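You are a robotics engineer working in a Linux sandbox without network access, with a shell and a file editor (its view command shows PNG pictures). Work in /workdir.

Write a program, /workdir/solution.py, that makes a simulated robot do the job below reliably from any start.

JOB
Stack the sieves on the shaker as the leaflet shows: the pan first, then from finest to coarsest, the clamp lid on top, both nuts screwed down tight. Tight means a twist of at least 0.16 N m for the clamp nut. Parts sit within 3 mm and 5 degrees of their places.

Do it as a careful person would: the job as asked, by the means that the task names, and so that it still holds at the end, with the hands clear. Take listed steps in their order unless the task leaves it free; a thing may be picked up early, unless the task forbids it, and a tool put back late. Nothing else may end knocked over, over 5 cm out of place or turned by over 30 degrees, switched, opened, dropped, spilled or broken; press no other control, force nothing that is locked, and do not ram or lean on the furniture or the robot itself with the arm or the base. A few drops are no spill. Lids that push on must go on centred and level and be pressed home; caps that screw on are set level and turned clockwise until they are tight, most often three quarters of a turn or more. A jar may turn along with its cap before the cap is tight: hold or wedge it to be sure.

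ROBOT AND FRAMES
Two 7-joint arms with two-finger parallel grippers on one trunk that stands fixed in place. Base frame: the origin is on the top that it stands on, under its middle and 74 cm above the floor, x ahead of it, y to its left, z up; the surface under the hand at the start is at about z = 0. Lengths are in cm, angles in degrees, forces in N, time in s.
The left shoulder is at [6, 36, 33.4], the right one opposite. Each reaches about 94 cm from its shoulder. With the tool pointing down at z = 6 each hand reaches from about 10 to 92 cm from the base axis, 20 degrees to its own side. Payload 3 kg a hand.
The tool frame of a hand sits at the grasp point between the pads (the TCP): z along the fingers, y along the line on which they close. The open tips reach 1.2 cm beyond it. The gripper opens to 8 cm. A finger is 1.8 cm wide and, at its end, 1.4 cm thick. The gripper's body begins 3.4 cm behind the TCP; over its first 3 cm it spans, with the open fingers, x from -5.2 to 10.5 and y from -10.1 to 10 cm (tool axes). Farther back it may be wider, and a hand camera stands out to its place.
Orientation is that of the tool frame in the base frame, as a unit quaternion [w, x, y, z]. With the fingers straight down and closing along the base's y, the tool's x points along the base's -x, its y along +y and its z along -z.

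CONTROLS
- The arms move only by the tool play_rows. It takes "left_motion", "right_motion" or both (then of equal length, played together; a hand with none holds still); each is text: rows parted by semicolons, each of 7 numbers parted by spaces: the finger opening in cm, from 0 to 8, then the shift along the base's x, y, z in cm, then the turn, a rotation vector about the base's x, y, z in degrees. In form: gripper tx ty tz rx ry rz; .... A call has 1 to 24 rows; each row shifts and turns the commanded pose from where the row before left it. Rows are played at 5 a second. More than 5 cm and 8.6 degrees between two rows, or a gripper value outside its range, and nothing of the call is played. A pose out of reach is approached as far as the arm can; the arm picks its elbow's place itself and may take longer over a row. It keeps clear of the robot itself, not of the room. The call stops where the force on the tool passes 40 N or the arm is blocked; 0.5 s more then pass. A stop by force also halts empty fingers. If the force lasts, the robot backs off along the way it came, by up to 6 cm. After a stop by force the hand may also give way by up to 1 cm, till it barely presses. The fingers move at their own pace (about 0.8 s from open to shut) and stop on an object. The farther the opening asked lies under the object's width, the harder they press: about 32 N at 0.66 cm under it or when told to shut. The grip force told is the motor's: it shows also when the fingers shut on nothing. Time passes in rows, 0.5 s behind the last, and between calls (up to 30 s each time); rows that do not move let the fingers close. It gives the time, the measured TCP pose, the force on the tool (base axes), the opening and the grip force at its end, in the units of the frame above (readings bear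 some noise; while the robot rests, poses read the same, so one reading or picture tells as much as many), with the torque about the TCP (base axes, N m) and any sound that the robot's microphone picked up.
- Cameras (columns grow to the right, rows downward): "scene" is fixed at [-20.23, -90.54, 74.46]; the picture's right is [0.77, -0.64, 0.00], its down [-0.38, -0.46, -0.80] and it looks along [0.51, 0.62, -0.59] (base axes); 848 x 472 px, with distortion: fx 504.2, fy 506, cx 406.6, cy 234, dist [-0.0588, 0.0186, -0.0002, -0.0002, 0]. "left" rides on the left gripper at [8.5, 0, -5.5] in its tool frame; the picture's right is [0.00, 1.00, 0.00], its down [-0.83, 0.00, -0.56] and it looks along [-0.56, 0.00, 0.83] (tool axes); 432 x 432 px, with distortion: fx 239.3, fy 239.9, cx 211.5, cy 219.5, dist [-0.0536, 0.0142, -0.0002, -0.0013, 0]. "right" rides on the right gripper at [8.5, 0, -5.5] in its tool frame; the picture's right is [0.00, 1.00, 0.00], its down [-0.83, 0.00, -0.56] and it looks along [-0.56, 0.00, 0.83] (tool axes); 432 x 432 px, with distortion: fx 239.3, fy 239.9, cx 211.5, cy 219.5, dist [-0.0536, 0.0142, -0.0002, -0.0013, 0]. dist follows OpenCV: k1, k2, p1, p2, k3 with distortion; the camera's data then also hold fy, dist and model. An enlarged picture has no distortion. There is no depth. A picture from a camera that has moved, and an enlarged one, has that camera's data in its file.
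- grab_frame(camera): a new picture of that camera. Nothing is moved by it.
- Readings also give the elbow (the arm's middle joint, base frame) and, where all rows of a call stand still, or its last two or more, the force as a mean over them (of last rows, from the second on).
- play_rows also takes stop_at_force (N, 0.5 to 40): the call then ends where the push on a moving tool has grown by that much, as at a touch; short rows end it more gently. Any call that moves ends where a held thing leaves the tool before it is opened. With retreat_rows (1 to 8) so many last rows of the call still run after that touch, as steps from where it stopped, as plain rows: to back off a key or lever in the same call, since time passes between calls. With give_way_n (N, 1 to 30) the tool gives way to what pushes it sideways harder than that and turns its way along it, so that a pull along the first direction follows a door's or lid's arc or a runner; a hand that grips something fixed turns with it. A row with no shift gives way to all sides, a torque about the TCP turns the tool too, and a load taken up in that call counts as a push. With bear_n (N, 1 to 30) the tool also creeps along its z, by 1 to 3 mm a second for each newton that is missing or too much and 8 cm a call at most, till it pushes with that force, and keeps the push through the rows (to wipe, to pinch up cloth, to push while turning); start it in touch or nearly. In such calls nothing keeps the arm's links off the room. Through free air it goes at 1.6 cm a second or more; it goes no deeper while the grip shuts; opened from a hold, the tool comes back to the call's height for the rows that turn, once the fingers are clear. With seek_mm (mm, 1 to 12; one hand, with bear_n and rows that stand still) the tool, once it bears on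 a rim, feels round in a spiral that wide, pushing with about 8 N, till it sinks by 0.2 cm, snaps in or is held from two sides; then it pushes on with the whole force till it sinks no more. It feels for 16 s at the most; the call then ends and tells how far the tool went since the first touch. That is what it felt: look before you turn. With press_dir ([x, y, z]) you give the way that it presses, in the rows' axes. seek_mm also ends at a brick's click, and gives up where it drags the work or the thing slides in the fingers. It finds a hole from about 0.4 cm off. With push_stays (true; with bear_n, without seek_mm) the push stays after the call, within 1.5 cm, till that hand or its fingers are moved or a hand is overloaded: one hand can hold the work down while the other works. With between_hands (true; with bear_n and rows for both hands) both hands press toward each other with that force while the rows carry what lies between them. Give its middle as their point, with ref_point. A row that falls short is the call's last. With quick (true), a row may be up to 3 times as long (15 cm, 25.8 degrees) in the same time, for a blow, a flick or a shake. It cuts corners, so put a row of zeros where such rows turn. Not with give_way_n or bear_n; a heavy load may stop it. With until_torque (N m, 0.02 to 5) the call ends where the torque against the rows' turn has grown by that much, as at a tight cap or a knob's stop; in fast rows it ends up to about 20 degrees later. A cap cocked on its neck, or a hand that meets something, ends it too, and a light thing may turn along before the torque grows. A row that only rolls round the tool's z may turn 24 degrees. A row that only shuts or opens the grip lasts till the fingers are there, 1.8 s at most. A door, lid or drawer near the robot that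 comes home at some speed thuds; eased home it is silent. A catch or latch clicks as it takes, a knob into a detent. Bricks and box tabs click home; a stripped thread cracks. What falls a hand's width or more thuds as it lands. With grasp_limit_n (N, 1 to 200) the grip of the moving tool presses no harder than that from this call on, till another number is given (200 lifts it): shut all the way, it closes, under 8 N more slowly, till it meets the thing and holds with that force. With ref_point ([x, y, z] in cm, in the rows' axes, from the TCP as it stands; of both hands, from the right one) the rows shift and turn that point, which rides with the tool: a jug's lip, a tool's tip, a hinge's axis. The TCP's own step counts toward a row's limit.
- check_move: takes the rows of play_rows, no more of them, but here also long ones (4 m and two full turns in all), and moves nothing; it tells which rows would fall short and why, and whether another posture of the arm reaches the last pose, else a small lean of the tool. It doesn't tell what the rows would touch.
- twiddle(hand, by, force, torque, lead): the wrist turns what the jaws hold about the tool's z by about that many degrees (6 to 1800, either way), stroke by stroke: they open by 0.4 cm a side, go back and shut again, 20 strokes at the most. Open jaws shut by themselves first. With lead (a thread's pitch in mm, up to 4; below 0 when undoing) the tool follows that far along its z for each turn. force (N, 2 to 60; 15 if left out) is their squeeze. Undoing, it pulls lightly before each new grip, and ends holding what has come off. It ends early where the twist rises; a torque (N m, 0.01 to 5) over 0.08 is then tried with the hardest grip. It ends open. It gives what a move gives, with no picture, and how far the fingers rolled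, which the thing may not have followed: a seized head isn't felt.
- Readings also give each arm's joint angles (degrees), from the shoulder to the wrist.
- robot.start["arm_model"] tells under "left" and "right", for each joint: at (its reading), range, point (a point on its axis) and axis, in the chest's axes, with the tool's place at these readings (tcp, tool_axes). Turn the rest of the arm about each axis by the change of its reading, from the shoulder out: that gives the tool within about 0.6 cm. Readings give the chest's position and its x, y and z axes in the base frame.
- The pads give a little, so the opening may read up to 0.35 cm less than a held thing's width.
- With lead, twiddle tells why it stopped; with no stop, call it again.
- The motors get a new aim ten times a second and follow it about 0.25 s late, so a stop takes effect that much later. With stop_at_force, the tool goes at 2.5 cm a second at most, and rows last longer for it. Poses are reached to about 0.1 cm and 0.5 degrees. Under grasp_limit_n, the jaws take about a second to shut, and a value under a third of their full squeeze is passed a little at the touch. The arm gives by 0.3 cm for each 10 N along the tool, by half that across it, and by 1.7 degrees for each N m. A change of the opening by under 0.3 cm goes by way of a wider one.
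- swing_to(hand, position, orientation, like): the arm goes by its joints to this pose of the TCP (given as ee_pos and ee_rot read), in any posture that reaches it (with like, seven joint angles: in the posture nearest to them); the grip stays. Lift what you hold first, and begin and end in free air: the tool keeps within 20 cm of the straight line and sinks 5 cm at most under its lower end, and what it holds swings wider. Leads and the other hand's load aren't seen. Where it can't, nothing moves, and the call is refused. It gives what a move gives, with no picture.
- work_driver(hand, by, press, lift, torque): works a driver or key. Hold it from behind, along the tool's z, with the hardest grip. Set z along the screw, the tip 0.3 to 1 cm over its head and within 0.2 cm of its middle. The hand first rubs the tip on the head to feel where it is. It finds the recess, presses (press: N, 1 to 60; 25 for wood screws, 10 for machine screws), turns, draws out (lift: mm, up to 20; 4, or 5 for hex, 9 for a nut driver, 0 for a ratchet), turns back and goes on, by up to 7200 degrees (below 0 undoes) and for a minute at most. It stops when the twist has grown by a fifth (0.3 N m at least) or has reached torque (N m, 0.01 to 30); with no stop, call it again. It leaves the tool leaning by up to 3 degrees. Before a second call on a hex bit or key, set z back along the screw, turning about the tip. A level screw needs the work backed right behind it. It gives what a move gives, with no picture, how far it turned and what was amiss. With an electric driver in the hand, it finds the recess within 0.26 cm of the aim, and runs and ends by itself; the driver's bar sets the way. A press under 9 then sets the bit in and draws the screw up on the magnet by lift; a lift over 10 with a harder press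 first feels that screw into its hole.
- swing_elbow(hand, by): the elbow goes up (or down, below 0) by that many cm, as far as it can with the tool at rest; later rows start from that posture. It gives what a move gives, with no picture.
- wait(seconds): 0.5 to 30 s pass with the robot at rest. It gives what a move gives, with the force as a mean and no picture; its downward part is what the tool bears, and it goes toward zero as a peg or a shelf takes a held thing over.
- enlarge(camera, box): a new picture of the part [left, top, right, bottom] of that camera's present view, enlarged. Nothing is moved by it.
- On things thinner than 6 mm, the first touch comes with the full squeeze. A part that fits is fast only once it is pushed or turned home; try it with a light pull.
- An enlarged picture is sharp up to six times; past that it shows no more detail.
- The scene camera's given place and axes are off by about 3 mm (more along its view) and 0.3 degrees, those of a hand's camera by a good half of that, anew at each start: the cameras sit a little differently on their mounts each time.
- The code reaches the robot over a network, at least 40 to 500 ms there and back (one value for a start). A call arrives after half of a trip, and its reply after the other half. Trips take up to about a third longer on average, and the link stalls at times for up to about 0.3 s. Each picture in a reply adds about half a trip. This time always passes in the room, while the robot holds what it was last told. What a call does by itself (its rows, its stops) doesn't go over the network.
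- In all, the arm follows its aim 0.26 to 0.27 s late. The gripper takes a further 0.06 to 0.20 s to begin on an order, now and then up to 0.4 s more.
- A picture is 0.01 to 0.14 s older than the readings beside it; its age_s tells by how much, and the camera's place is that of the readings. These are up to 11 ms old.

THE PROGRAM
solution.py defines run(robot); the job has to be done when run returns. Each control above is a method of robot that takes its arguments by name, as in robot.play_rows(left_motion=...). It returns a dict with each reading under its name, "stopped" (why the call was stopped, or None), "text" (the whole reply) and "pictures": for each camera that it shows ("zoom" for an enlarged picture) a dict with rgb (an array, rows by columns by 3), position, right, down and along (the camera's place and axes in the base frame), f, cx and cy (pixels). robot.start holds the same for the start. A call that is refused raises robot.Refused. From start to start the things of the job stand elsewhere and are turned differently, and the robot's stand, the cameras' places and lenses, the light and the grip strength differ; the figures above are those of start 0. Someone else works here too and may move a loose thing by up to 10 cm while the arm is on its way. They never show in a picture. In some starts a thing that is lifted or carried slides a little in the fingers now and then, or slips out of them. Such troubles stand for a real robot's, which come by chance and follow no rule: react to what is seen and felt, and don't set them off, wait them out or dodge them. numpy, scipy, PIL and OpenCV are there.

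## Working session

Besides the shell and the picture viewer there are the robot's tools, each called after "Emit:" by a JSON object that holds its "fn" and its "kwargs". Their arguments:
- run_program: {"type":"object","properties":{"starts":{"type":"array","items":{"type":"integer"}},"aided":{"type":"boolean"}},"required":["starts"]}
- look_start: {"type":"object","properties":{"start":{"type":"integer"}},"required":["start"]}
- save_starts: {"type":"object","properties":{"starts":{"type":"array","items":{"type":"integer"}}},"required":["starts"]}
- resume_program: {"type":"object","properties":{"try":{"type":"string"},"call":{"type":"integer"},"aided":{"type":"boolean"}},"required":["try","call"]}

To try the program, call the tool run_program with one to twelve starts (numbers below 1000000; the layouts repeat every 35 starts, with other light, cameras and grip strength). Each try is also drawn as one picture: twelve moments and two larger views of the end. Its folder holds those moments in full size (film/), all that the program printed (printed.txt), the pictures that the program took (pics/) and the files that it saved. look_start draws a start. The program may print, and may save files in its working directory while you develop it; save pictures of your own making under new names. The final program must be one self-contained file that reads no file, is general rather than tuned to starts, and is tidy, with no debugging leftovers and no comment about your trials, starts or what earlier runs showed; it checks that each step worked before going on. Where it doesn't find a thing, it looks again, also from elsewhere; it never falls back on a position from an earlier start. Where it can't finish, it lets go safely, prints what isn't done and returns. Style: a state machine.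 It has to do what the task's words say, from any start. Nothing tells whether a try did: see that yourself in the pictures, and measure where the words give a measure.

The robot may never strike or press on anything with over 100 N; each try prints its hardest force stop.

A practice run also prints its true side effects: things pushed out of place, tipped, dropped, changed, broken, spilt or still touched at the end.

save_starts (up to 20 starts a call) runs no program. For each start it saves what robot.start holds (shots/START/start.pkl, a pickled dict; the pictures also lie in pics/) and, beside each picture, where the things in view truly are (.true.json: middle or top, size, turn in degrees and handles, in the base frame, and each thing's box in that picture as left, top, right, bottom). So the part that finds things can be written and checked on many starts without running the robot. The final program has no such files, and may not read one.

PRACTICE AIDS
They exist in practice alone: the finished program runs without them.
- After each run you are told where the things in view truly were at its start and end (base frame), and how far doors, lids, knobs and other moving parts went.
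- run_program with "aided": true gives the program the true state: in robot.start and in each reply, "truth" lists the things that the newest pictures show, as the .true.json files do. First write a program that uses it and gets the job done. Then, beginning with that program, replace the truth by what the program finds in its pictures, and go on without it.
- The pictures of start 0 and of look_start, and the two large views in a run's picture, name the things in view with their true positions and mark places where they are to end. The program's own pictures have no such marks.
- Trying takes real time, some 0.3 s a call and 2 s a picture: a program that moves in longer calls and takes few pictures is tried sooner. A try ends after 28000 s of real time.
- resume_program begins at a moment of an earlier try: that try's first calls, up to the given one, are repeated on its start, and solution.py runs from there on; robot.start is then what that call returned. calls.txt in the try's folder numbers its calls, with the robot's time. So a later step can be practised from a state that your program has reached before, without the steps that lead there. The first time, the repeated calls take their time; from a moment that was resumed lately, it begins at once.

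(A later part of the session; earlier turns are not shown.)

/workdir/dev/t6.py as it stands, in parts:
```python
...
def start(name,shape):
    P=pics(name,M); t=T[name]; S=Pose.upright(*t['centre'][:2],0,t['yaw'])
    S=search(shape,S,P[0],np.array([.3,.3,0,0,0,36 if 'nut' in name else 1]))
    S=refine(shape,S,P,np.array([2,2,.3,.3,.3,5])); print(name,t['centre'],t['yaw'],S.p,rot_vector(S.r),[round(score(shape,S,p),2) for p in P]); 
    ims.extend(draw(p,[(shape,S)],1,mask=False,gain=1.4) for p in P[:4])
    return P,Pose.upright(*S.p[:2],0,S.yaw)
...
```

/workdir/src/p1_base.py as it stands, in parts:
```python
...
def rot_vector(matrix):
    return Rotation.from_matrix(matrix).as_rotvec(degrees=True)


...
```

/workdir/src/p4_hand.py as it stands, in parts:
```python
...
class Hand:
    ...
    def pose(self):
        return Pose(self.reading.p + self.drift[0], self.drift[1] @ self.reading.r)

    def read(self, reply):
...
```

```bash
cd /workdir && cat src/p3_vision.py
```

```text
# ---------------------------------------------------------------- edge models of the things
def loop(radius, z, count=48, centre=(0.0, 0.0), lobe=0.0):
    """Points and tangents of a level circle, or with lobe of a five-pointed star."""
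    a = np.linspace(0, 2 * np.pi, count, endpoint=False)
    r = radius + lobe * np.cos(5 * a)
    points = np.stack([centre[0] + r * np.cos(a), centre[1] + r * np.sin(a), z + 0 * a], 1)
    return np.hstack([points, unit(np.roll(points, -1, 0) - np.roll(points, 1, 0))])


def line(a, b, count):
    return np.hstack([np.linspace(a, b, count), np.tile(unit(np.subtract(b, a)), (count, 1))])


def rectangle(half, z, corner, count):
    x, y = half
    return np.vstack([edge for s in (1, -1) for edge in (
        line((s * x, corner - y, z), (s * x, y - corner, z), count),
        line((corner - x, s * y, z), (x - corner, s * y, z), count))])


def within(value, low, high):
    return (value > low + 0.04) & (value < high - 0.04)


@dataclass
class Shape:
    edges: np.ndarray       # rows of a point and the edge's direction there
    solid: object           # tells which points (x, y, z) lie inside the thing
    posts: list             # upright cylinders (x, y, radius, bottom, top), seen by their sides
    size: float             # the radius of a ball round it
    middle: float           # the height of that ball's centre

    def seen(self, pose, picture):
        """The edges that the picture can show, as points and directions in the base frame."""
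        eye = pose.inverse()(picture.camera.p)
        edges = [self.edges]
        for x, y, radius, bottom, top in self.posts:
            towards = complex(eye[0] - x, eye[1] - y)
            for side in (1, -1) if abs(towards) > 2 * radius else ():
                angle = np.angle(towards) + side * np.arccos(radius / abs(towards))
                at = (x + radius * np.cos(angle), y + radius * np.sin(angle))
                edges.append(line((*at, bottom), (*at, top), 2 + int(top - bottom)))
        points, tangents = np.hsplit(np.vstack(edges), 2)
        rays = points + np.arange(0.1, 9, 0.14)[:, None, None] * unit(eye - points)
        keep = ~self.solid(*np.moveaxis(rays, -1, 0)).any(0) & picture.shows(pose(points))
        return pose(points[keep]), tangents[keep] @ pose.r.T


def sieve_solid(x, y, z):
    r = np.hypot(x, y)
    return (within(r, SIEVE_INNER_R, SIEVE_R) & within(z, SKIRT_H, SIEVE_H)
            | (r < SKIRT_R) & within(z, 0, SKIRT_H))


def lid_solid(x, y, z):
    return ((np.hypot(x, y) < SIEVE_R - 0.04) & within(z, SKIRT_H, LID_DISC_Z)
            | (abs(x) < ROD_Y - 1) & (abs(y) < BAR_HALF - 0.04) & within(z, LID_DISC_Z, BAR_Z)
            | (abs(x) < KNOB_HALF[0]) & (abs(y) < KNOB_HALF[1]) & within(z, BAR_Z, KNOB_Z - 0.2))


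def nut_solid(x, y, z):
    r = NUT_R + NUT_LOBE * np.cos(5 * np.arctan2(y, x))
    return (np.hypot(x, y) < r - 0.06) & within(z, NUT_COLLAR_H, NUT_H)


def shaker_solid(x, y, z):
    return ((abs(x) < DECK_HALF[0] - 0.2) & (abs(y) < DECK_HALF[1] - 0.2) & (z < DECK_Z - 0.04)
            | within(np.hypot(x, y), *RING_R) & (z < RING_Z - 0.04))


def bar_end(side):
    arc = loop(BAR_HALF, BAR_Z, 20, (side * ROD_Y, 0))
    return np.vstack([arc[side * arc[:, 0] > ROD_Y], loop(HOLE_R, BAR_Z, 16, (side * ROD_Y, 0)),
                      line((-ROD_Y, side * BAR_HALF, BAR_Z), (ROD_Y, side * BAR_HALF, BAR_Z), 24)])


RIMS = [loop(SIEVE_R, SIEVE_H), loop(SIEVE_INNER_R, SIEVE_H)]
PAN = Shape(np.vstack(RIMS + [loop(SIEVE_R, SKIRT_H)]), sieve_solid,
            [(0, 0, SIEVE_R, SKIRT_H + 0.3, SIEVE_H - 0.3)], 6.2, 2.3)
SIEVE = Shape(np.vstack([PAN.edges] + [loop(SIEVE_R, z) for z in BAND_Z]), sieve_solid,
              PAN.posts, 6.2, 2.3)
LID = Shape(np.vstack([loop(SIEVE_R, LID_DISC_Z), bar_end(1), bar_end(-1)]), lid_solid, [], 10.8, 2)
NUT = Shape(np.vstack([loop(NUT_R, z, 50, lobe=NUT_LOBE) for z in (NUT_COLLAR_H, NUT_H)]
                      + [loop(NUT_BORE_R, NUT_H, 20)]), nut_solid, [], 2.5, 1.2)
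SHAKER = Shape(np.vstack([loop(r, RING_Z) for r in RING_R] + [rectangle(DECK_HALF, DECK_Z, 0.6, 16)]
                         + [loop(TIP_R, ROD_Z, 10, (0, y)) for y in (ROD_Y, -ROD_Y)]),
               shaker_solid, [(0, y, ROD_R, 8.0, ROD_Z - 0.5) for y in (ROD_Y, -ROD_Y)], 13.5, 5)


# ---------------------------------------------------------------- pictures
CAMERA = Pose(np.array([8.5, 0, -5.5]), rot_y(-34.27) @ rot_z(90))    # in the tool's frame


def edge_field(image):
    """Per pixel, the edge's direction as a doubled angle; its size is near 1 on clear edges."""
    smooth = cv2.GaussianBlur(image, (0, 0), 0.6)
    g = cv2.Scharr(smooth, -1, 1, 0, scale=1 / 32) + 1j * cv2.Scharr(smooth, -1, 0, 1, scale=1 / 32)
    power = (abs(g) ** 2).sum(-1)
    return ((g * g).sum(-1) / (power + 8 * np.median(power) + 0.002)).astype(np.complex64)


def blur(values, sigma):
    return (cv2.GaussianBlur(values.real.copy(), (0, 0), sigma)
            + 1j * cv2.GaussianBlur(values.imag.copy(), (0, 0), sigma))


def sample(image, pixels):
    return cv2.remap(image, pixels.astype(np.float32), None, cv2.INTER_LINEAR)


class Picture:
    """A hand camera's picture, freed of distortion, with the gripper masked out."""

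    def __init__(self, data, mount, opening):
        self.f, self.centre = data["f"], np.array([data["cx"], data["cy"]])
        self.image = np.sqrt(data["rgb"].astype(np.float32) + 4)
        if "dist" in data:
            lens, ideal = (np.array([[self.f, 0, data["cx"]], [0, fy, data["cy"]], [0, 0, 1]])
                           for fy in (data["fy"], self.f))
            self.image = cv2.undistort(self.image, lens, np.array(data["dist"]), None, ideal)
        axes = np.transpose([data["right"], data["down"], data["along"]])
        self.given = Pose(np.array(data["position"], float), Rotation.from_matrix(axes).as_matrix())
        self.camera = self.given.nudged(mount)
        self.tool = self.given * CAMERA.inverse()
        self.free = np.pad(np.ones(np.subtract(self.image.shape[:2], 4), np.uint8), 2)
        blocks = [[(x, y, z) for x in (-3, 2.5) for y in (-10, 10) for z in (-3.3, -4)]]
        for side in (1, -1):
            blocks.append([(x, side * (opening / 2 + y), z) for x in (-1.1, 1.1) for y, z in
                           ((-0.1, 1.4), (1.5, 1.4), (-0.1, -1.2), (0.5, -3.4), (3.3, -3.4))])
        for block in blocks:
            outline = cv2.convexHull(self.project(self.tool(block)).astype(np.int32))
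            cv2.fillConvexPoly(self.free, outline, 0)
        self.fields = {}

    def project(self, points):
        v = self.camera.inverse()(points)
        return self.centre + self.f * v[..., :2] / np.maximum(v[..., 2:], 0.5)

    def lookup(self, values, pixels):
        u, v = np.moveaxis(np.rint(pixels).astype(int), -1, 0)
        return values[v.clip(0, values.shape[0] - 1), u.clip(0, values.shape[1] - 1)]

    def shows(self, points):
        return self.lookup(self.free, self.project(points)) > 0

    def scale(self, points):
        """Pixels to a cm at these points."""
        return self.f / np.maximum(self.camera.inverse()(points)[..., 2], 0.5)

    def field(self, sigma):
        level = max(0, round(2 * np.log2(sigma / 0.5)))
        if level not in self.fields:
            self.fields[level] = blur(edge_field(self.image) * self.free, 0.5 * 2 ** (level / 2))
        return self.fields[level]

    def normals(self, points, tangents):
        """Where edges lie in the picture, and their normals there."""
        pixels = self.project(points)
        along = unit(self.project(points + 0.02 * tangents) - pixels)
        return pixels, along[..., ::-1] * [1, -1]

    def agreement(self, points, tangents, sigma=0.5):
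        """How well edges (..., n, 3) lie on the picture's edges: about 1 if they all do."""
        pixels, normals = self.normals(points, tangents)
        expected = (normals[..., 0] - 1j * normals[..., 1]) ** 2
        return (self.lookup(self.field(sigma), pixels) * expected).real.mean(-1)

    def edge_offsets(self, pixels, normals, reach):
        """For each pixel, how far along its normal the likeliest edge lies, and how clear it is."""
        steps = np.arange(-np.ceil(2 * reach) - 2, np.ceil(2 * reach) + 2.1) / 2
        spots = pixels[:, None] + steps[:, None] * normals[:, None]
        aside = normals[:, None, ::-1] * [1, -1]
        profile = np.mean([sample(self.image, spots + s * aside) for s in (-1, 0, 1)], 0)
        slope = norm(profile[:, 2:] - profile[:, :-2])
        left, here, right = slope[:, :-2], slope[:, 1:-1], slope[:, 2:]
        clear = here / (here + 0.25) * (here >= left) * (here > right)
        best = np.arange(len(pixels)), np.argmax(clear * np.exp(-(steps[2:-2] / reach) ** 2), 1)
        fraction = (right - left)[best] / np.maximum(2 * (2 * here - left - right)[best], 1e-6)
        return steps[2:-2][best[1]] + fraction.clip(-0.5, 0.5) / 2, clear[best]

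    def plan(self, xs, ys, z):
        """The picture laid on a level plane (rows along x), and where that plane is in view."""
        points = np.stack(np.broadcast_arrays(xs[:, None], ys, z), -1)
        return sample(self.image, self.project(points)), self.shows(points)


# ---------------------------------------------------------------- fitting the models
UPRIGHT = (2.0, 2.0, 0.15, 0.3, 0.3, 20.0)      # how far a fit may shift and turn a standing thing


def score(shape, pose, picture):
    points, tangents = shape.seen(pose, picture)
    if len(points) < 20:
        return 0.0
    return picture.agreement(points, tangents, 0.015 * picture.scale(pose.p))


def search(shape, pose, picture, spread, pivot=None):
    """The pose near the given one that agrees best with the picture, by ever finer sampling.

    The spread tells how far to look in each of the six ways, along the axes of the pivot."""
    random = np.random.default_rng(0)
    pivot = pivot or pose
    held = pivot.inverse() * pose
    for shrink in (1, 0.5, 0.22, 0.1):
        points, tangents = shape.seen(pivot * held, picture)
        if len(points) < 20:
            break
        steps = random.uniform(-shrink, shrink, (1500 if shrink == 1 else 500, 6)) * spread
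        steps[0] = 0
        axes = np.swapaxes(pivot.r @ rot(steps[:, 3:]), 1, 2)
        moved = pivot.inverse()(points) @ axes + pivot(steps[:, None, :3])
        sigma = 0.16 * shrink * max(spread[:3]) * np.median(picture.scale(points))
        pivot = pivot.nudged(steps[picture.agreement(moved, tangents @ pivot.r @ axes, sigma).argmax()])
    return pivot * held


def edge_equations(shape, pose, picture, reach, pivot):
    """Edge offsets in units of their noise, their weights, and their slopes for a step."""
    points, tangents = shape.seen(pose, picture)
    if len(points) < 8:
        return np.zeros(0), np.zeros(0), np.zeros((0, 6))
    pixels, normals = picture.normals(points, tangents)
    scale = picture.scale(points)
    offsets, clear = picture.edge_offsets(pixels, normals, max(1.5, reach * np.median(scale)))
    depthwise = -((pixels - picture.centre) * normals).sum(1, keepdims=True) / picture.f
    pull = scale[:, None] * np.hstack([normals, depthwise]) @ picture.camera.r.T
    slopes = np.hstack([pull @ pivot.r, np.radians(np.cross(points - pivot.p, pull) @ pivot.r)])
    noise = np.hypot(0.4, 0.012 * scale)
    return offsets / noise, clear ** 2, slopes / noise[:, None]


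def refine(shape, pose, pictures, spread, pivot=None):
    """Robust least-squares fit of a nearly right pose to the edges in the pictures."""
    pivot = pivot or pose
    held, total, prior = pivot.inverse() * pose, np.zeros(6), np.diag(1 / np.square(spread))
    for reach in (0.2, 0.12, 0.07, 0.05):
        offsets, weights, slopes = map(np.concatenate, zip(*(
            edge_equations(shape, pivot * held, picture, reach, pivot) for picture in pictures)))
        step = np.zeros(6)
        for soft in np.array([100, 40, 20, 20]) * reach:
            weighted = slopes.T * weights / (2 + 2 * ((offsets - slopes @ step) / soft) ** 2) ** 2
            step = np.linalg.solve(weighted @ slopes + prior, weighted @ offsets - prior @ total)
        pivot, total = pivot.nudged(step), total + step
    return pivot * held


def locate(shape, guess, picture, spread):
    """The pose of an upright thing near the guess, and how well it fits."""
    pose = refine(shape, search(shape, guess, picture, spread), [picture], UPRIGHT)
    return pose, score(shape, pose, picture)


def calibrate(views, guess):
    """The camera's offset on its mount and the shaker's pose that best explain the views, each
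    of them a camera's given pose and the shaker's pose as seen from there."""
    marks = np.array([[0, y, z] for y in (ROD_Y, -ROD_Y) for z in (RING_Z, ROD_Z)]
                     + [[x, 0, RING_Z] for x in (6, -6)])

    guess = Pose.upright(*guess.p[:2], 0, guess.yaw)

    def errors(v):
        shaker = guess.nudged(v[6:])
        return np.concatenate([((given.nudged(v[:6]) * seen)(marks) - shaker(marks)).ravel() / 0.04
                               for given, seen in views] + [v[:6] / 0.2, v[8:11] / 0.15])

    fit = least_squares(errors, np.zeros(12), loss="soft_l1")
    return fit.x[:6], guess.nudged(fit.x[6:]), 0.04 * np.sqrt(np.mean(fit.fun ** 2))


# ---------------------------------------------------------------- finding the things
PLAN_STEP = 0.15
PLAN_X, PLAN_Y = np.arange(0, 78, PLAN_STEP), np.arange(-80, 85, PLAN_STEP)


def round_spots(picture, radius, z, least):
    """Centres of level circles of about this radius at this height, the clearest first."""
    image, visible = picture.plan(PLAN_X, PLAN_Y, z)
    rows, columns = (slice(i.min(), i.max() + 1) for i in np.nonzero(visible))
    edges = edge_field(image[rows, columns]) * visible[rows, columns]
    span = np.arange(-round(radius / PLAN_STEP) - 4, round(radius / PLAN_STEP) + 5) * PLAN_STEP
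    spoke = span + 1j * span[:, None]
    ring = np.exp(-((abs(spoke) - radius) / 0.25) ** 2)
    ring = ring / ring.sum() * np.exp(2j * np.angle(spoke))
    match = sum(cv2.filter2D(part(edges).copy(), -1, part(ring).astype(np.float32),
                             borderType=cv2.BORDER_CONSTANT) for part in (np.real, np.imag))
    i, j = np.nonzero((match >= cv2.dilate(match, np.ones((21, 21)))) & (match > least))
    order = np.argsort(-match[i, j])[:12]
    return np.stack([PLAN_X[rows][i], PLAN_Y[columns][j], z + 0 * i], 1)[order]


def at_height(picture, point, z):
    """Where the line of sight through the point meets the level z."""
    ray = point - picture.camera.p
    return picture.camera.p + ray * (z - picture.camera.p[2]) / ray[2]


def mesh_pitch(picture, pose):
    """The distance between the wires of a sieve's mesh; 0 for the pan's plain floor."""
    span = np.arange(-128, 128) / 32
    image, visible = picture.plan(pose.p[0] + span, pose.p[1] + span, pose.p[2] + SKIRT_H)
    floor = np.stack(np.broadcast_arrays(span[:, None], span, SKIRT_H), -1)
    eye = picture.camera.p - pose.p
    at_rim = floor + (eye - floor) * (SIEVE_H - SKIRT_H) / (eye[2] - SKIRT_H)
    room = np.minimum(4.0 - norm(floor[..., :2]), SIEVE_INNER_R - 0.2 - norm(at_rim[..., :2]))
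    window = (room / 1.5).clip(0, 1) * cv2.blur(visible.astype(np.float32), (15, 15)) ** 4
    grey = image.mean(-1)
    power = abs(np.fft.rfft2((grey - cv2.GaussianBlur(grey, (0, 0), 14)) * window)) / window.sum()
    waves = np.hypot(np.fft.fftfreq(256, 1 / 32)[:, None], np.fft.rfftfreq(256, 1 / 32))
    power[(waves < 0.7) | (waves > 9)] = 0
    return 1 / waves[power > 0.3 * power.max()].min() if power.max() > 0.04 else 0.0


def find_leaflet(pictures):
    """The leaflet's pose: the middle of its bright front edge, with x pointing away."""
    total, count = 0.0, 0.0
    for picture in pictures:
        image, visible = picture.plan(PLAN_X[::2], PLAN_Y[::2], 0.0)
        red = np.log(image[..., 0] + 1)
        visible = visible & np.roll(visible, 2, 0) & np.roll(visible, -2, 0)
        total += ((np.roll(red, -2, 0) - np.roll(red, 2, 0)) / 0.25).clip(-1, 1) * visible
        count += visible
    rise = (total / np.maximum(count, 1)).astype(np.float32)
    best, found = 0.5, None
    for yaw in np.arange(-24, 24.1, 1.0):
        strip = np.zeros((61, 151), np.float32)
        ends = (rot_z(yaw)[1::-1, 1] * LEAFLET_HALF / (2 * PLAN_STEP) * [[1], [-1]] + [75, 30])
        cv2.line(strip, *np.rint(ends).astype(int).tolist(), 1)
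        match = cv2.filter2D(rise, -1, strip / strip.sum(), borderType=cv2.BORDER_CONSTANT)
        match[PLAN_X[::2] < 25] = 0
        i, j = np.unravel_index(match.argmax(), match.shape)
        if match[i, j] > best:
            best, found = match[i, j], Pose.upright(PLAN_X[2 * i], PLAN_Y[2 * j], 0, yaw)
    return found
```

```bash
cd /workdir && cat src/p4_hand.py && cat mk.sh res.sh lg.sh dev/debug.py
```

```text
# ---------------------------------------------------------------- a hand
def finger_balls(opening):
    return [[0, side * (opening / 2 + y), z, radius] for side in (1, -1)
            for y, z, radius in ((0.7, 0.3, 1.1), (1.5, -2.0, 1.5))]


class Hand:
    """One arm with its gripper and its camera."""

    def __init__(self, robot, name):
        self.robot, self.name = robot, name
        self.arm = Arm(name, robot.start)
        self.order = 8.0                # the opening that is asked of the fingers
        self.drift = np.zeros(3), np.eye(3)     # from the readings' frame to the pictures'
        self.mount = np.zeros(6)        # how far the camera is off its given place
        self.shaker = None              # the shaker's pose as this arm measures it
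        self.view = None
        self.read(robot.start)

    @property
    def pose(self):
        return Pose(self.reading.p + self.drift[0], self.drift[1] @ self.reading.r)

    def read(self, reply):
        w, x, y, z = reply[f"{self.name}_ee_rot"]
        self.reading = Pose(np.array(reply[f"{self.name}_ee_pos"], float),
                            Rotation.from_quat([x, y, z, w]).as_matrix())
        self.q = np.array(reply[f"{self.name}_joint angles"], float)
        self.opening = reply[f"{self.name}_grip_width"]
        self.force = np.array(reply[f"{self.name}_force"], float)
        self.torque = np.array(reply[f"{self.name}_torque"], float)
        return reply

    def wait(self, seconds=0.5):
        self.read(self.robot.wait(seconds=seconds))

    def play(self, rows, **options):
        """Plays rows of shift and turn; returns why they were stopped, if they were."""
        text = ";".join(" ".join(f"{v:.4f}" for v in (self.order, *row)) for row in rows)
        return self.read(self.robot.play_rows(**{f"{self.name}_motion": text}, **options))["stopped"]

    def set_fingers(self, opening, **options):
        self.order = opening
        self.play(np.zeros((4, 6)), **options)

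    def move(self, target, pace=2.0, **options):
        step = np.r_[target.p - self.pose.p, rot_vector(target.r @ self.pose.r.T)]
        count = int(np.clip(np.ceil(max(norm(step[:3]) / pace, norm(step[3:]) / 4)), 1, 24))
        return self.play([step / count] * count, **options)

    def go(self, target, **options):
        """A straight move that is to touch nothing."""
        stopped = self.move(target, **options)
        if stopped or norm(target.p - self.pose.p) > 1.0:
            raise Trouble(f"the {self.name} hand did not get through ({stopped})")

    def settle(self, target, tolerance=0.05):
        """Goes to a pose close by as exactly as the joints' friction allows."""
        for share in (1.0, *[0.6] * 7):
            shift, turn = target.p - self.pose.p, rot_vector(target.r @ self.pose.r.T)
            if norm(shift * [1, 1, 0.5]) < tolerance and norm(turn) < 5 * tolerance:
                break
            self.go(Pose(self.pose.p + share * shift, rot(share * turn) @ self.pose.r), pace=0.5)

    def swing(self, goal, obstacles, load=()):
        """Goes to a posture, round the obstacles; load holds balls that cover what it carries."""
        carrying = len(load) > 0
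        extra = [*finger_balls(self.opening), *load]
        path = self.arm.route(self.q, goal, obstacles, extra, 45 if carrying else 180)
        if path is None:
            raise Trouble(f"the {self.name} arm finds no free way")
        for start, end in zip(path, path[1:]):
            for q in self.arm.legs(start, end, 2.5 if carrying else 12):
                pose = self.arm.tool(q)
                x, y, z, w = Rotation.from_matrix(pose.r).as_quat()
                reply = self.read(self.robot.swing_to(hand=self.name, position=pose.p.tolist(),
                                                      orientation=[w, x, y, z], like=q.tolist()))
                if reply["stopped"]:
                    raise Trouble(f"the {self.name} arm was stopped ({reply['stopped']})")

    def look(self):
        self.wait()
        data = self.robot.grab_frame(camera=self.name)["pictures"][self.name]
        self.view = Picture(data, self.mount, self.opening)
        self.drift = self.view.tool.p - self.reading.p, self.view.tool.r @ self.reading.r.T
        self.barrel = data["dist"][0]
        return self.view

    def zoom(self, point, radius):
        """An enlarged part of the last view, round a ball."""
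        view = self.view
        offset = view.project(point) - view.centre
        size = np.array(view.image.shape[1::-1])
        half = np.clip(1.08 * radius * view.scale(point) * np.hypot(1, norm(offset) / view.f),
                       size[0] / 12, size.min() / 2 - 1)
        middle = view.centre + offset * (1 + self.barrel * (norm(offset) / view.f) ** 2)
        middle = middle.clip(half, size - half)
        box = [int(v) for v in (*(middle - half), *(middle + half))]
        data = self.robot.enlarge(camera=self.name, box=box)["pictures"]["zoom"]
        return Picture(data, self.mount, self.opening)

    def close_up(self, shape, pose):
        return self.zoom(pose([0, 0, shape.middle]), shape.size)
#!/bin/bash
# mk.sh [extra files]: build solution.py
cd /workdir; cat src/p1_base.py src/p2_arm.py src/p3_vision.py src/p4_hand.py src/p5_job.py "$@" > solution.py; python -c "import solution" 
#!/bin/bash
# res.sh statefile [extra files]
cd /workdir; f=$1; shift; python -c "
import base64,sys; print('_RESUME = %r' % base64.b64encode(open('$f','rb').read()).decode())" > /tmp/res.py; ./mk.sh dev/debug.py /tmp/res.py "$@"; rm -f log.txt
#!/bin/bash
# lg.sh logfile : compact view
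grep -v "swing_to.*\] $" $1 | sed -e 's/play_rows //; s/stopped in row/STOP row/; s/the force on the tool changed by as much as was asked.*/force/; s/(left hand)//; s/(right hand)//; s/stop_at_force/F/; s/, /,/g; s/  */ /g' | awk '/^ err/{printf " %s",$0; next}{printf "\n%s",$0}' | cut -c1-${2:-260}; echo


# ================= development logging
import pickle, time
np.set_printoptions(suppress=True, precision=2, linewidth=200)
_LOG = open('log.txt', 'w', buffering=1)
def _log(*a): print(*a, file=_LOG)
def _ps3(p): return '%s r%s' % (p.p.round(2), rot_vector(p.r).round(2))
def _ps(p): return '%s r%s' % (p.p, rot_vector(p.r).round(1))
_N = [0]
class _Robot:
    def __init__(s, r): s._r = r; s.start = r.start; s.Refused = r.Refused
    def __getattr__(s, name):
        f = getattr(s._r, name)
        def g(**k):
            r = f(**k); _N[0] += 1
            if name in ('grab_frame', 'enlarge', 'wait'): return r
            h = k.get('hand') or ('left' if 'left_motion' in k else 'right')
            extra = [l for l in r['text'].split('\n') if not l.startswith(('clock', 'left_', 'right_', 'chest', 'left j', 'right j', 'truth'))]
            opt = {a: b for a, b in k.items() if a not in ('left_motion', 'right_motion', 'position', 'orientation', 'like', 'hand')}
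            _log('   #%d %.0fs %s %s %s p%s F%s T%s w%s q%s %s' % (_N[0], r['clock'], name, h[0], opt or '', r[h + '_ee_pos'], r[h + '_force'], r[h + '_torque'], r[h + '_grip_width'], np.round(r[h + '_joint angles']).astype(int).tolist(), extra or ''))
            return r
        return g
import io, base64, zlib
class _P(pickle.Pickler):
    def persistent_id(s, o):
        if isinstance(o, _Robot): return 'robot'
        if isinstance(o, Picture): return 'none'
        if isinstance(o, (type, Kind, Shape)):
            for k, v in globals().items():
                if v is o and not k.startswith('_'): return k
def _save(job, name):
    b = io.BytesIO(); _P(b).dump((job, name, _N[0])); open('st_%04d_%s.pkl' % (_N[0], name), 'wb').write(b.getvalue())
def _restore(data, robot):
    class U(pickle.Unpickler):
        def persistent_load(s, k): return robot if k == 'robot' else None if k == 'none' else globals()[k]
    job, name, _N[0] = U(io.BytesIO(data)).load(); return job, name
def _wrap(name):
    f = getattr(Job, name)
    def g(self, *a, **k):
        t = time.time(); _log('%s begins after call %d' % (name.upper(), _N[0])); _save(self, name)
        try: return f(self, *a, **k)
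        except Exception as e: _log('  !!', name, repr(e)); raise
        finally:
            if name == 'survey': _log('  shaker', self.shaker and _ps(self.shaker), 'leaflet', self.leaflet and _ps(self.leaflet), [(t.name, t.pose.p) for t in self.loose])
            if name == 'choose' and self.plan: p = self.plan; _log('  plan', self.thing.name, p.hand.name, 'grip', p.grip.p, 'pick', _ps(p.pick), p.pick_q.round(), 'place', _ps(p.place), p.place_q.round(), '%.1fs' % (time.time() - t))
            if name == 'approach': _log('  pick', _ps(self.plan.pick))
            if name == 'check': _log('  placed', self.thing.name, _ps(self.plan.place.inverse() * self.thing.pose))
    setattr(Job, name, g)
for _s in State:
    if hasattr(Job, _s.value): _wrap(_s.value)
_fg = Job.feel_grip
def _feel(self, *a, **k):
    r = _fg(self, *a, **k); g = self.grip
    _log('  grip', g.p, rot_vector(g.r @ self.plan.grip.r.T), 'w', self.hand.opening, 'score %.2f' % score(self.thing.shape, self.hand.view.tool * g, self.hand.view))
    return r
Job.feel_grip = _feel
_cal = calibrate
def calibrate(views, guess):
    r = _cal(views, guess); _log('  calibration', len(views), r[0].round(3), _ps(r[1]), '%.3f' % r[2]); return r
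_RESUME = None
def run(robot):
    if _RESUME:
        job, name = _restore(base64.b64decode(_RESUME), _Robot(robot)); return _resumed(job, State(name))
    Job(_Robot(robot)).run()
def _resumed(job, state): job.run(state)

_mv = Hand.move
def _move(self, target, *a, **k):
    r = _mv(self, target, *a, **k); _log('        err', self.pose.p - target.p, rot_vector(self.pose.r @ target.r.T)); return r
Hand.move = _move
```

```bash
cd /workdir && cat src/p5_job.py
```

```text
# ---------------------------------------------------------------- how each kind of thing is handled
@dataclass(eq=False)
class Kind:
    name: str
    shape: Shape
    count: int              # how many of them the job needs
    circle: tuple           # radius and height of the circle by which it is spotted
    period: float           # the turn after which it looks the same; 0 if it is round
    grips: list             # its possible poses in the tool's frame
    opening: float          # of the fingers, before and after the grip
    width: tuple            # the range of openings at which the fingers hold it
    balls: list             # (x, y, z, radius): they cover it

    def turns(self):
        return np.arange(0, 360, self.period or 15)


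WALL_R = 5.12                # where flat pads on either side of the wall have their middle
RIM_BALLS = [[x, y, z, 2.3] for x, y, z, *_ in loop(3.6, 1.9, 10)]
SIEVES = Kind("sieve", PAN, 5, (WALL_R, SIEVE_H), 0,
              [Pose(np.array([0, y, 2.9]), DOWN) for y in (WALL_R, -WALL_R)], 3.0, (0.12, 0.9),
              RIM_BALLS)
LIDS = Kind("lid", LID, 1, (WALL_R, LID_DISC_Z), 180, [Pose(3.5 * Z, DOWN)], 5.0, (1.6, 2.5),
            RIM_BALLS + [[x, 0, 1.5, 1.6] for x in (-9, -7, 7, 9)])
NUTS = Kind("nut", NUT, 2, (NUT_R, NUT_H), 72, [Pose(1.9 * Z, rot_z(180) @ DOWN)], 6.0, (3.0, 4.1),
            [[0, 0, 1, 2.2]])


@dataclass(eq=False)
class Thing:
    kind: Kind
    pose: Pose
    pitch: float = 0.0      # of a sieve's mesh; 0 for the pan

    @property
    def shape(self):
        return SIEVE if self.pitch else self.kind.shape

    @property
    def name(self):
        if self.kind is not SIEVES:
            return self.kind.name
        return f"sieve with wires {10 * self.pitch:.1f} mm apart" if self.pitch else "pan"


@dataclass
class Plan:
    hand: Hand
    grip: Pose              # the thing in the tool's frame
    pick: Pose              # the thing on the table, turned to suit the grip
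    place: Pose             # the thing in its place
    pick_q: np.ndarray      # the arm's postures above both
    place_q: np.ndarray


class State(Enum):
    SURVEY = "survey"
    CALIBRATE = "calibrate"
    PLAN = "choose"
    APPROACH = "approach"
    GRASP = "grasp"
    CARRY = "carry"
    SEAT = "seat"
    SCREW = "screw"
    RELEASE = "release"
    CHECK = "check"
    RECOVER = "recover"
    PARK = "park"
    DONE = "done"


HOVER = 9.0                 # how far above its grip the hand looks at a thing
OVER_RODS = ROD_Z + 3.0     # the height of a carried thing's underside above the shaker
STACK_STEP = SIEVE_H - SKIRT_H
PROBES = np.vstack([np.zeros((2, 2)), loop(0.1, 0, 5)[:, :2], loop(0.2, 0, 8)[:, :2]])
SURVEY_VIEWS = [("left", 43, 12), ("left", 43, 42), ("right", 43, -12), ("right", 43, -40)]
CALIBRATION_VIEWS = [(-45, 10), (0, 34), (45, 0), (90, 34), (135, 10), (90, -15), (45, 45)]


# ---------------------------------------------------------------- the job
class Job:
    def __init__(self, robot):
        self.robot = robot
        self.hands = {name: Hand(robot, name) for name in ("left", "right")}
        self.shaker = self.leaflet = None
        self.loose, self.placed = [], []
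        self.thing = self.plan = self.hand = None
        self.grip = None                # the held thing in the tool's frame
        self.troubles = 0

    def run(self, state=State.SURVEY):
        while state is not State.DONE:
            try:
                state = getattr(self, state.value)()
            except (Trouble, self.robot.Refused) as trouble:
                print(f"{state.name}: {trouble}")
                return

    # ------------------------------------------------------------ what is where
    def obstacles(self, hand, without=None):
        things = [thing for thing in self.loose if thing is not without]
        found = Obstacles(min([-53] + [thing.pose.p[1] - 16 for thing in self.loose]))
        found.cylinder((0, 0), 6.5, 25)
        found.box(Pose(np.array([-7.0, 0, 50]), rot_y(-12)), (4, 5, 50))
        for other in self.hands.values():
            if other is not hand:
                found.cylinder(other.arm.shoulder, 10, 75)
        if self.shaker is None or self.leaflet is None:
            found.box(Pose.upright(55, 0), (35, 50, LEAFLET_TOP[1]))
            return found
        shaker = hand.shaker or self.shaker
        found.box(shaker, (*HOUSING_HALF, DECK_Z))
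        found.cylinder(shaker.p, RING_R[1], RING_Z + STACK_STEP * min(5, len(self.placed)))
        for y in (ROD_Y, -ROD_Y):
            found.cylinder(shaker([0, y, 0]), ROD_R, ROD_Z)
        if len(self.placed) > SIEVES.count:
            found.box(shaker.raised(ROD_Z - 1), (2, ROD_Y + 2, 1.6))
        lean = np.degrees(np.arctan2(*LEAFLET_TOP))
        face = Pose(np.array([LEAFLET_TOP[0], 0, LEAFLET_TOP[1]]) / 2, rot_y(lean))
        found.box(self.leaflet * face, (0.5, LEAFLET_HALF + 1, norm(face.p)))
        found.box(self.leaflet * Pose.upright(LEAFLET_TOP[0] + 2, 0), (2, LEAFLET_HALF + 1, LEAFLET_TOP[1]))
        for thing in things:
            if thing.kind is NUTS:
                found.cylinder(thing.pose.p, NUT_R + NUT_LOBE, NUT_H)
            elif thing.kind is SIEVES:
                found.cylinder(thing.pose.p, SIEVE_R, SIEVE_H)
            else:
                found.cylinder(thing.pose.p, SIEVE_R, LID_DISC_Z)
                found.box(thing.pose, (ROD_Y + BAR_HALF, BAR_HALF, BAR_Z))
                found.box(thing.pose, (*KNOB_HALF, KNOB_Z))
        return found

    def missing(self, kind):
        return kind.count - sum(thing.kind is kind for thing in self.loose + self.placed)

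    def target(self, hand):
        """Where the next thing belongs, and the turns about z in which it may be put there."""
        level = len(self.placed)
        if level <= SIEVES.count:
            pose = hand.shaker * Pose.upright(0, 0, RING_Z - SKIRT_H + STACK_STEP * level)
            return pose, np.arange(0, 360, 10) if level < SIEVES.count else (90, -90)
        side = 1 if level == SIEVES.count + 1 else -1
        return hand.shaker * Pose.upright(0, side * ROD_Y, ROD_Z), np.arange(0, 360, 20)

    # ------------------------------------------------------------ looking
    def take(self, hand):
        """Makes this hand the working one; the other waits out of the way."""
        for other in self.hands.values():
            if other is not hand and norm(other.q - Arm.PARKED) > 20:
                other.swing(Arm.PARKED, self.obstacles(other))
        self.hand = hand

    def view_from(self, hand, position, turn):
        """A picture with the camera at the position; None if the arm can't get there."""
        pose = Pose(position - turn @ CAMERA.p, turn)
        obstacles = self.obstacles(hand)
        q, _ = hand.arm.best_posture(pose, obstacles, finger_balls(8), gap=3)
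        if q is None:
            return None
        self.take(hand)
        hand.swing(q, obstacles)
        return hand.look()

    def taken(self, spot, radius):
        """Whether something that is known already stands in the way of a thing at the spot."""
        if self.shaker and (abs(self.shaker.inverse()(spot)[:2]) < HOUSING_HALF).all():
            return True
        return any(norm((thing.pose.p - spot)[:2]) < radius + thing.kind.circle[0] - 1.5
                   for thing in self.loose)

    def identify(self, hand, shape, spot, height, turn):
        """The pose of the shape whose circle was seen at the spot, if a close-up confirms it."""
        guess = Pose.upright(*at_height(hand.view, spot, height)[:2])
        guess = search(shape, guess, hand.view, (0.6, 0.6, 0, 0, 0, turn / 2))
        outline = guess(loop(shape.size * 0.8, shape.middle)[:, :3])
        if score(shape, guess, hand.view) < 0.5 or hand.view.shows(outline).mean() < 0.8:
            return None, None
        picture = hand.close_up(shape, guess)
        pose, fit = locate(shape, guess, picture, (0.4, 0.4, 0.3, 0, 0, turn / 30))
        return (pose.levelled(), picture) if fit > 0.66 else (None, None)

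    def scan(self, hand):
        """Notes the things of the job that the hand's last view shows."""
        spots = round_spots(hand.view, WALL_R, SIEVE_H, 0.2)
        for spot in spots:
            if self.shaker is None:
                self.shaker, _ = self.identify(hand, SHAKER, spot, RING_Z, 180)
        for kind in (SIEVES, LIDS, NUTS):
            radius, height = kind.circle
            for spot in round_spots(hand.view, radius, height, 0.15) if kind is NUTS else spots:
                if self.missing(kind) and not self.taken(spot, radius):
                    pose, picture = self.identify(hand, kind.shape, spot, height, kind.period)
                    if pose and not self.taken(pose.p, radius):
                        pitch = mesh_pitch(picture, pose) if kind is SIEVES else 0.0
                        self.loose.append(Thing(kind, pose, pitch))

    def feel_grip(self):
        """Checks that the thing is in the fingers and measures how it lies there."""
        hand, thing = self.hand, self.thing
        picture = hand.look()
        if not thing.kind.width[0] < hand.opening < thing.kind.width[1]:
            raise Trouble(f"the {thing.name} is not in the fingers")
        if thing.kind is NUTS:
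            return
        pose = search(thing.shape, picture.tool * self.grip, picture, (0.4, 0.1, 0.6, 0, 6, 0), picture.tool)
        pose = refine(thing.shape, pose, [picture], (0.3, 0.1, 0.5, 1, 5, 1), picture.tool)
        if score(thing.shape, pose, picture) < 0.5:
            raise Trouble(f"the {thing.name} does not lie in the fingers as it should")
        self.grip = picture.tool.inverse() * pose

    # ------------------------------------------------------------ planning
    def best_way_down(self, hand, poses, heights, obstacles, opening):
        """Of the tool poses, the one that the arm can come down on most easily: its index, its
        cost and the posture at the top of the way."""
        arm, extra = hand.arm, finger_balls(opening)
        best = None, np.inf, None
        for index, pose in enumerate(poses):
            q, cost = arm.best_posture(pose, obstacles, extra, gap=0.5)
            for height in heights:
                if cost < best[1]:
                    q = arm.nearest(pose.raised(height), q)
                    room = -1 if q is None else arm.clearance(q, obstacles, extra)
                    cost += np.inf if room < 0.5 else (arm.strain(q) + 0.4 * max(0, 4 - room)) / len(heights)
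            if cost < best[1]:
                best = index, cost, q
        return best

    def plans(self, thing):
        """Ways to take the thing to its place, with their costs."""
        kind = thing.kind
        for hand, grip in itertools.product(self.hands.values(), kind.grips):
            obstacles = self.obstacles(hand, without=thing)
            picks = [thing.pose.turned(yaw) for yaw in kind.turns()]
            i, pick_cost, pick_q = self.best_way_down(
                hand, [pose * grip.inverse() for pose in picks], (HOVER / 2, HOVER), obstacles, kind.opening)
            if i is None:
                continue
            target, turns = self.target(hand)
            places = [target.turned(yaw) for yaw in turns]
            j, place_cost, place_q = self.best_way_down(
                hand, [pose * grip.inverse() for pose in places],
                np.linspace(0, OVER_RODS - target.p[2], 4)[1:], obstacles, kind.opening)
            if j is not None:
                yield (pick_cost + place_cost + 0.3 * (hand is not self.hand),
                       Plan(hand, grip, picks[i], places[j], pick_q, place_q))

    def load(self, grip):
        balls = np.array(self.thing.kind.balls)
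        return np.c_[grip(balls[:, :3]), balls[:, 3]]

    # ------------------------------------------------------------ the states
    def survey(self):
        views = []
        for name, x, y in SURVEY_VIEWS:
            hand = self.hands[name]
            if self.view_from(hand, np.array([x, y, 55.0]), rot_y(30) @ DOWN):
                views.append(hand.view)
                self.scan(hand)
        self.leaflet = self.leaflet or find_leaflet(views)
        if self.shaker is None or self.leaflet is None or any(map(self.missing, (SIEVES, LIDS, NUTS))):
            raise Trouble("not all things were found")
        return State.CALIBRATE

    def calibrate(self):
        for hand in sorted(self.hands.values(), key=lambda hand: hand is not self.hand):
            views = []
            for yaw, pitch in CALIBRATION_VIEWS:
                turn = rot_z(hand.arm.side * yaw) @ rot_y(pitch) @ DOWN
                sight = turn @ CAMERA.r @ unit(np.array([0, -0.15, 1]))
                if len(views) == 5 or not self.view_from(hand, self.shaker([0, 0, 8]) - 41 * sight, turn):
                    continue
                whole = hand.close_up(SHAKER, self.shaker)
                pose = search(SHAKER, self.shaker, whole, (0.8, 0.8, 0.6, 0, 0, 1))
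                tips = [hand.zoom(tip, 2.5) for tip in pose([[0, y, ROD_Z - 1] for y in (ROD_Y, -ROD_Y)])
                        if hand.view.shows(tip)]
                pose = refine(SHAKER, pose, [whole, *tips], (2, 2, 2, 0.3, 0.3, 5))
                if score(SHAKER, pose, whole) > 0.6:
                    views.append((whole.given, whole.camera.inverse() * pose))
            hand.mount, hand.shaker, error = calibrate(views, self.shaker)
            if len(views) < 4 or error > 0.06:
                raise Trouble(f"the {hand.name} camera's views of the shaker disagree")
        return State.PLAN

    def choose(self):
        if not self.loose:
            return State.PARK
        order = [SIEVES, LIDS, NUTS]
        self.thing = min(self.loose, key=lambda thing: (order.index(thing.kind), thing.pitch))
        for _, plan in sorted(self.plans(self.thing), key=lambda option: option[0]):
            extra = [*finger_balls(0), *self.load(plan.grip)]
            obstacles = self.obstacles(plan.hand, without=self.thing)
            if plan.hand.arm.route(plan.pick_q, plan.place_q, obstacles, extra, 45) is not None:
                self.plan = plan
                return State.APPROACH
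        raise Trouble(f"neither arm can take the {self.thing.name} to its place")

    def approach(self):
        thing, plan, hand = self.thing, self.plan, self.plan.hand
        self.take(hand)
        hand.swing(plan.pick_q, self.obstacles(hand))
        picture = hand.look()
        if thing.kind is NUTS:
            picture = hand.zoom(plan.pick([0, 0, 1]), 3.5)
        pose, fit = locate(thing.shape, plan.pick, picture, (0.9, 0.9, 0.1, 0, 0, thing.kind.period and 4))
        if fit < 0.5:
            raise Trouble(f"the {thing.name} is not where it was")
        thing.pose = plan.pick = pose.levelled()
        return State.GRASP

    def grasp(self):
        thing, plan, hand = self.thing, self.plan, self.hand
        tool = plan.pick * plan.grip.inverse()
        hand.order = thing.kind.opening
        hand.go(tool.raised(4))
        hand.settle(tool.raised(4), 0.2)
        hand.go(tool, stop_at_force=6)
        hand.settle(tool, 0.08)
        hand.set_fingers(0)
        self.grip = hand.pose.inverse() * plan.pick
        self.feel_grip()
        hand.go(tool.raised(HOVER), pace=1.0)
        self.feel_grip()
        return State.CARRY

    def carry(self):
        hand = self.hand
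        hand.swing(self.plan.place_q, self.obstacles(hand, without=self.thing), self.load(self.grip))
        self.feel_grip()
        return State.SCREW if self.thing.kind is NUTS else State.SEAT

    def seat(self):
        hand, place = self.hand, self.plan.place
        mouth = SKIRT_H if self.thing.kind is SIEVES else ROD_Z - LID_DISC_Z - place.p[2]
        hand.go(place.raised(OVER_RODS - place.p[2]) * self.grip.inverse())
        hand.go(place.raised(mouth + 1.0) * self.grip.inverse(), stop_at_force=8)
        self.feel_grip()
        for aside in PROBES:
            aim = place * Pose.upright(*aside)
            hand.settle(aim.raised(mouth + 0.25) * self.grip.inverse())
            hand.move(aim.raised(mouth - 0.6) * self.grip.inverse(), pace=0.2, stop_at_force=5)
            if (hand.pose * self.grip).p[2] < place.p[2] + mouth - 0.3:
                break
        else:
            raise Trouble(f"the {self.thing.name} does not go in")
        for force in (5, 10):
            hand.move(place.raised(-0.4) * self.grip.inverse(), pace=0.3, stop_at_force=force)
            if (hand.pose * self.grip).p[2] < place.p[2] + 0.2:
                return State.RELEASE
        raise Trouble(f"the {self.thing.name} does not go home")

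    def screw(self):
        raise Trouble("not written")

    def release(self):
        hand = self.hand
        hand.set_fingers(self.thing.kind.opening)
        self.grip = None
        hand.go(hand.pose.raised(3), stop_at_force=6)
        hand.go(Pose(np.r_[hand.pose.p[:2], OVER_RODS + 4], hand.pose.r))
        return State.CHECK

    def check(self):
        hand, thing = self.hand, self.thing
        hand.set_fingers(8)
        picture = hand.look()
        pose = search(thing.shape, self.plan.place, picture, (0.3, 0.3, 0.5, 0, 0, 0))
        thing.pose = refine(thing.shape, pose, [picture], (1, 1, 1, 3, 3, 3))
        self.loose.remove(thing)
        self.placed.append(thing)
        return State.PLAN

    def park(self):
        for hand in self.hands.values():
            self.take(hand)
        return State.DONE


def run(robot):
    Job(robot).run()
```

```bash
cd /workdir && ls runs/ && ls runs/018* | head -50 && cat tab.txt | head -40 && tail -5 runs/018*/log.txt | cut -c1-300; cat runs/018*/printed.txt
```

```text
002_start1
004_start0
005_start1
006_start1
007_start1
008_start1
009_start1
010_start1
011_start1
012_start0
012_start1
012_start2
013_start11
013_start12
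013_start13
013_start18
013_start19
013_start23
013_start3
013_start4
013_start5
013_start6
013_start8
013_start9
014_start3
015_start3
016_start3
017_start3
017_start6
018_start3
calls.txt
film
film.png
log.txt
pics
printed.txt
solution.py
st_0000_survey.pkl
st_0023_calibrate.pkl
st_0086_approach.pkl
st_0086_choose.pkl
st_0090_grasp.pkl
st_0100_carry.pkl
st_0104_seat.pkl
st_0118_release.pkl
st_0121_check.pkl
st_0124_approach.pkl
st_0124_choose.pkl
st_0129_grasp.pkl
st_0138_carry.pkl
st_0145_seat.pkl
st_0159_release.pkl
st_0162_check.pkl
st_0165_approach.pkl
st_0165_choose.pkl
st_0172_grasp.pkl
st_0180_carry.pkl
st_0184_seat.pkl
st_0194_release.pkl
st_0197_check.pkl
st_0200_approach.pkl
st_0200_choose.pkl
0 L [48.28, -5.03, 40.78] R [46.25, -51.82, 43.96] cam [-20.23 -90.54  74.46] 504.2 (472, 848, 3) hand f 239.3 (432, 432, 3) [6.0, 36.0, 0.0] [-0.02, 0.0, 33.4]
     sieve pan [19.5, -21.3, 1.9] [10.6, 10.6, 3.8] -130.0  
     finest sieve [28.7, 24.0, 1.9] [10.6, 10.6, 3.8] 113.0 hidden 
     fine sieve [43.4, -34.3, 1.9] [10.6, 10.6, 3.8] 100.0  
     coarsest sieve [18.7, -54.2, 1.9] [10.6, 10.6, 3.8] 140.0  
     clamp lid [50.0, 15.2, 2.1] [20.4, 10.6, 4.2] 68.0  
     clamp nut [46.3, -61.1, 1.0] [3.6, 3.8, 2.0] 87.0  
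     clamp nut [45.3, -46.8, 1.0] [3.6, 3.8, 2.0] -25.0  
     leaflet [63.5, -23.4, 13.3] [42.0, 19.3, 26.5] -94.0  
1 L [53.25, 9.62, 42.36] R [45.57, -30.02, 39.57] cam [ -5.82 -10.02 115.12] 480.1 (472, 848, 3) hand f 239.3 (432, 432, 3) [6.0, 36.0, 0.0] [0.0, 0.0, 33.38]
     sieve pan [22.6, -5.8, 1.9] [10.6, 10.6, 3.8] -95.0  
     finest sieve [18.5, 51.1, 1.9] [10.6, 10.6, 3.8] -80.0  
     fine sieve [37.6, -12.4, 1.9] [10.6, 10.6, 3.8] -55.0  
     coarse sieve [18.4, 23.3, 1.9] [10.6, 10.6, 3.8] -46.0  
     coarsest sieve [20.9, -24.9, 1.9] [10.6, 10.6, 3.8] 92.0  
     clamp lid [36.5, 47.0, 2.1] [20.4, 10.6, 4.2] -90.0  
     clamp nut [47.6, 1.3, 1.0] [3.6, 3.8, 2.0] -125.0  
     clamp nut [51.3, -26.2, 1.0] [3.6, 3.8, 2.0] 109.0  
     leaflet [67.1, 14.3, 13.3] [42.0, 19.3, 26.5] -91.0  
2 L [52.18, -2.58, 38.73] R [69.43, -36.01, 38.7] cam [ 4.45 89.4  62.97] 442.0 (472, 848, 3) hand f 239.3 (432, 432, 3) [6.0, 36.0, 0.0] [0.0, 0.01, 33.39]
     sieve pan [32.3, -12.9, 1.9] [10.6, 10.6, 3.8] 56.0  
     finest sieve [19.9, 41.9, 1.9] [10.6, 10.6, 3.8] 110.0  
     fine sieve [47.4, -20.5, 1.9] [10.6, 10.6, 3.8] 82.0  
     coarse sieve [14.9, 22.3, 1.9] [10.6, 10.6, 3.8] -95.0  
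     coarsest sieve [27.3, -37.7, 1.9] [10.6, 10.6, 3.8] 162.0  
     clamp lid [44.8, 26.0, 2.1] [20.4, 10.6, 4.2] -58.0  
     clamp nut [38.7, -38.9, 1.0] [3.6, 3.8, 2.0] 44.0  
     clamp nut [45.8, -3.1, 1.0] [3.6, 3.8, 2.0] 170.0  
     leaflet [66.9, 5.0, 13.3] [42.0, 19.3, 26.5] -90.0  
3 L [64.79, 19.57, 35.39] R [46.95, -28.93, 44.84] cam [  3.25 -14.83 114.41] 546.7 (472, 848, 3) hand f 239.3 (432, 432, 3) [6.0, 36.0, 0.0] [0.0, -0.01, 33.41]
     sieve pan [18.8, -3.1, 1.9] [10.6, 10.6, 3.8] -27.0  
     finest sieve [17.3, 52.0, 1.9] [10.6, 10.6, 3.8] -67.0  
     fine sieve [38.1, -24.6, 1.9] [10.6, 10.6, 3.8] -44.0  
     coarse sieve [22.3, 29.8, 1.9] [10.6, 10.6, 3.8] -177.0  
     coarsest sieve [48.8, 6.9, 1.9] [10.6, 10.6, 3.8] 166.0  
     clamp lid [42.6, 41.8, 2.1] [20.4, 10.6, 4.2] -73.0  
     clamp nut [44.0, -9.7, 1.0] [3.6, 3.8, 2.0] -82.0  
     clamp nut [33.9, -10.0, 1.0] [3.6, 3.8, 2.0] -27.0  
     leaflet [66.7, 15.0, 13.3] [42.0, 19.3, 26.5] -90.0  
4 L [60.27, 12.77, 40.75] R [42.06, -34.86, 40.95] cam [ -2.52 -27.69 120.92] 495.5 (472, 848, 3) hand f 239.3 (432, 432, 3) [6.0, 36.0, 0.0] [0.0, -0.01, 33.41]
  plan sieve with wires 5.7 mm apart right grip [ 0.   -5.12  2.9 ] pick [22.15 29.7  -0.1 ] r[  0.   0. 165.] [ 77.  30.  -1. 110.   0.  40. -89.] place [35.05 15.05 14.27] r[ 0.  -0.  79.9] [ 58.   6.   8. 116.  -1.  58. -14.] 0.7s
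APPROACH begins after call 200
   #201 244s swing_to r  p[20.83, 24.7, 31.79] F[0.3, 0.7, -0.2] T[0.02, 0.01, 0.02] w7.94 q[75, 14, 2, 102, -1, 64, -88] 
  !! approach Refused('it found no way there; nothing moved')
  pick [22.15 29.7  -0.1 ] r[  0.   0. 165.]
APPROACH: it found no way there; nothing moved
```

```bash
cd /workdir && cat > /tmp/x.py <<'EOF'

def _resumed(job, state):
    robot = job.robot._r
    for h in job.hands.values(): h.read(robot.start)
    h = job.hands['right']; print('q', h.q, job.hands['left'].q, robot.start['right_elbow'], robot.start['left_elbow'])
    def probe(label, p, r=None):
        r = h.pose.r if r is None else r
        s = np.r_[np.subtract(p, h.pose.p), rot_vector(r @ h.pose.r.T)]
        t = robot.check_move(right_motion='8 ' + ' '.join('%.2f' % v for v in s))['text']
        print(label, p, t[:420].replace('\n', ' | '))
    probe('a', [20.83, 24.7, 12])
    probe('b', [20.83, 24.7, 22])
    probe('c', [24, 24.7, 12])
    probe('d', [20.83, 20, 12])
    probe('e', [10, 24, 31])
    probe('f', [12, 10, 31])
EOF
./res.sh runs/018_start3/st_0200_approach.pkl /tmp/x.py; tail -5 runs/018_start3/calls.txt | cut -c1-300
```

```text
197 237.6 s play_rows
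198 239.6 s play_rows
199 240.6 s wait
200 240.7 s grab_frame
201 243.5 s swing_to
```

Emit:
{"fn": "resume_program", "kwargs": {"try": "018_start3", "call": 201}}

```text
start 3: the program ran to its end; ended at 240 s after 6 calls; force stops 0; side effects: none; picture: runs/019_start3/film.png
truly, at the start (base frame, cm): sieve pan middle [18.8, -3.1, 1.9], turned -27.0 degrees; finest sieve middle [17.3, 52.0, 1.9], turned -67.0 degrees; fine sieve middle [38.1, -24.6, 1.9], turned -44.0 degrees; coarse sieve middle [22.3, 29.8, 1.9], turned -177.0 degrees; coarsest sieve middle [48.8, 6.9, 1.9], turned 166.0 degrees; clamp lid middle [42.6, 41.8, 2.1], turned -73.0 degrees; clamp nut middle [44.0, -9.7, 1.0], turned -82.0 degrees; clamp nut middle [33.9, -10.0, 1.0], turned -27.0 degrees; leaflet middle [66.7, 15.0, 13.3], turned -90.0 degrees
truly, at the end (base frame, cm): sieve pan middle [35.0, 14.9, 7.2], turned -39.0 degrees; finest sieve middle [35.0, 15.0, 10.2], turned -78.0 degrees; fine sieve middle [35.0, 15.1, 13.2], turned -79.0 degrees; coarse sieve middle [22.3, 29.8, 1.9], turned -177.0 degrees; coarsest sieve middle [48.8, 6.9, 1.9], turned 166.0 degrees; clamp lid middle [42.6, 41.8, 2.1], turned -73.0 degrees; clamp nut middle [44.0, -9.7, 1.0], turned -82.0 degrees
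q [ 75.4  14.2   1.1 101.9  -0.5  64.1 -88.6] [ -0.6 -30.1   0.2  60.    0.1 149.9  -0.3] [9.68, -20.96, 62.12] [-2.7, 35.89, 65.23]
a [20.83, 24.7, 12] every row is in reach
b [20.83, 24.7, 22] every row is in reach
c [24, 24.7, 12] every row is in reach
d [20.83, 20, 12] every row is in reach
e [10, 24, 31] right hand would fall short: row 1 (row 1: the arm would meet the other arm; short by 7.5 cm and 0.0 degrees; no clear posture reaches the last pose from here)
f [12, 10, 31] every row is in reach
```

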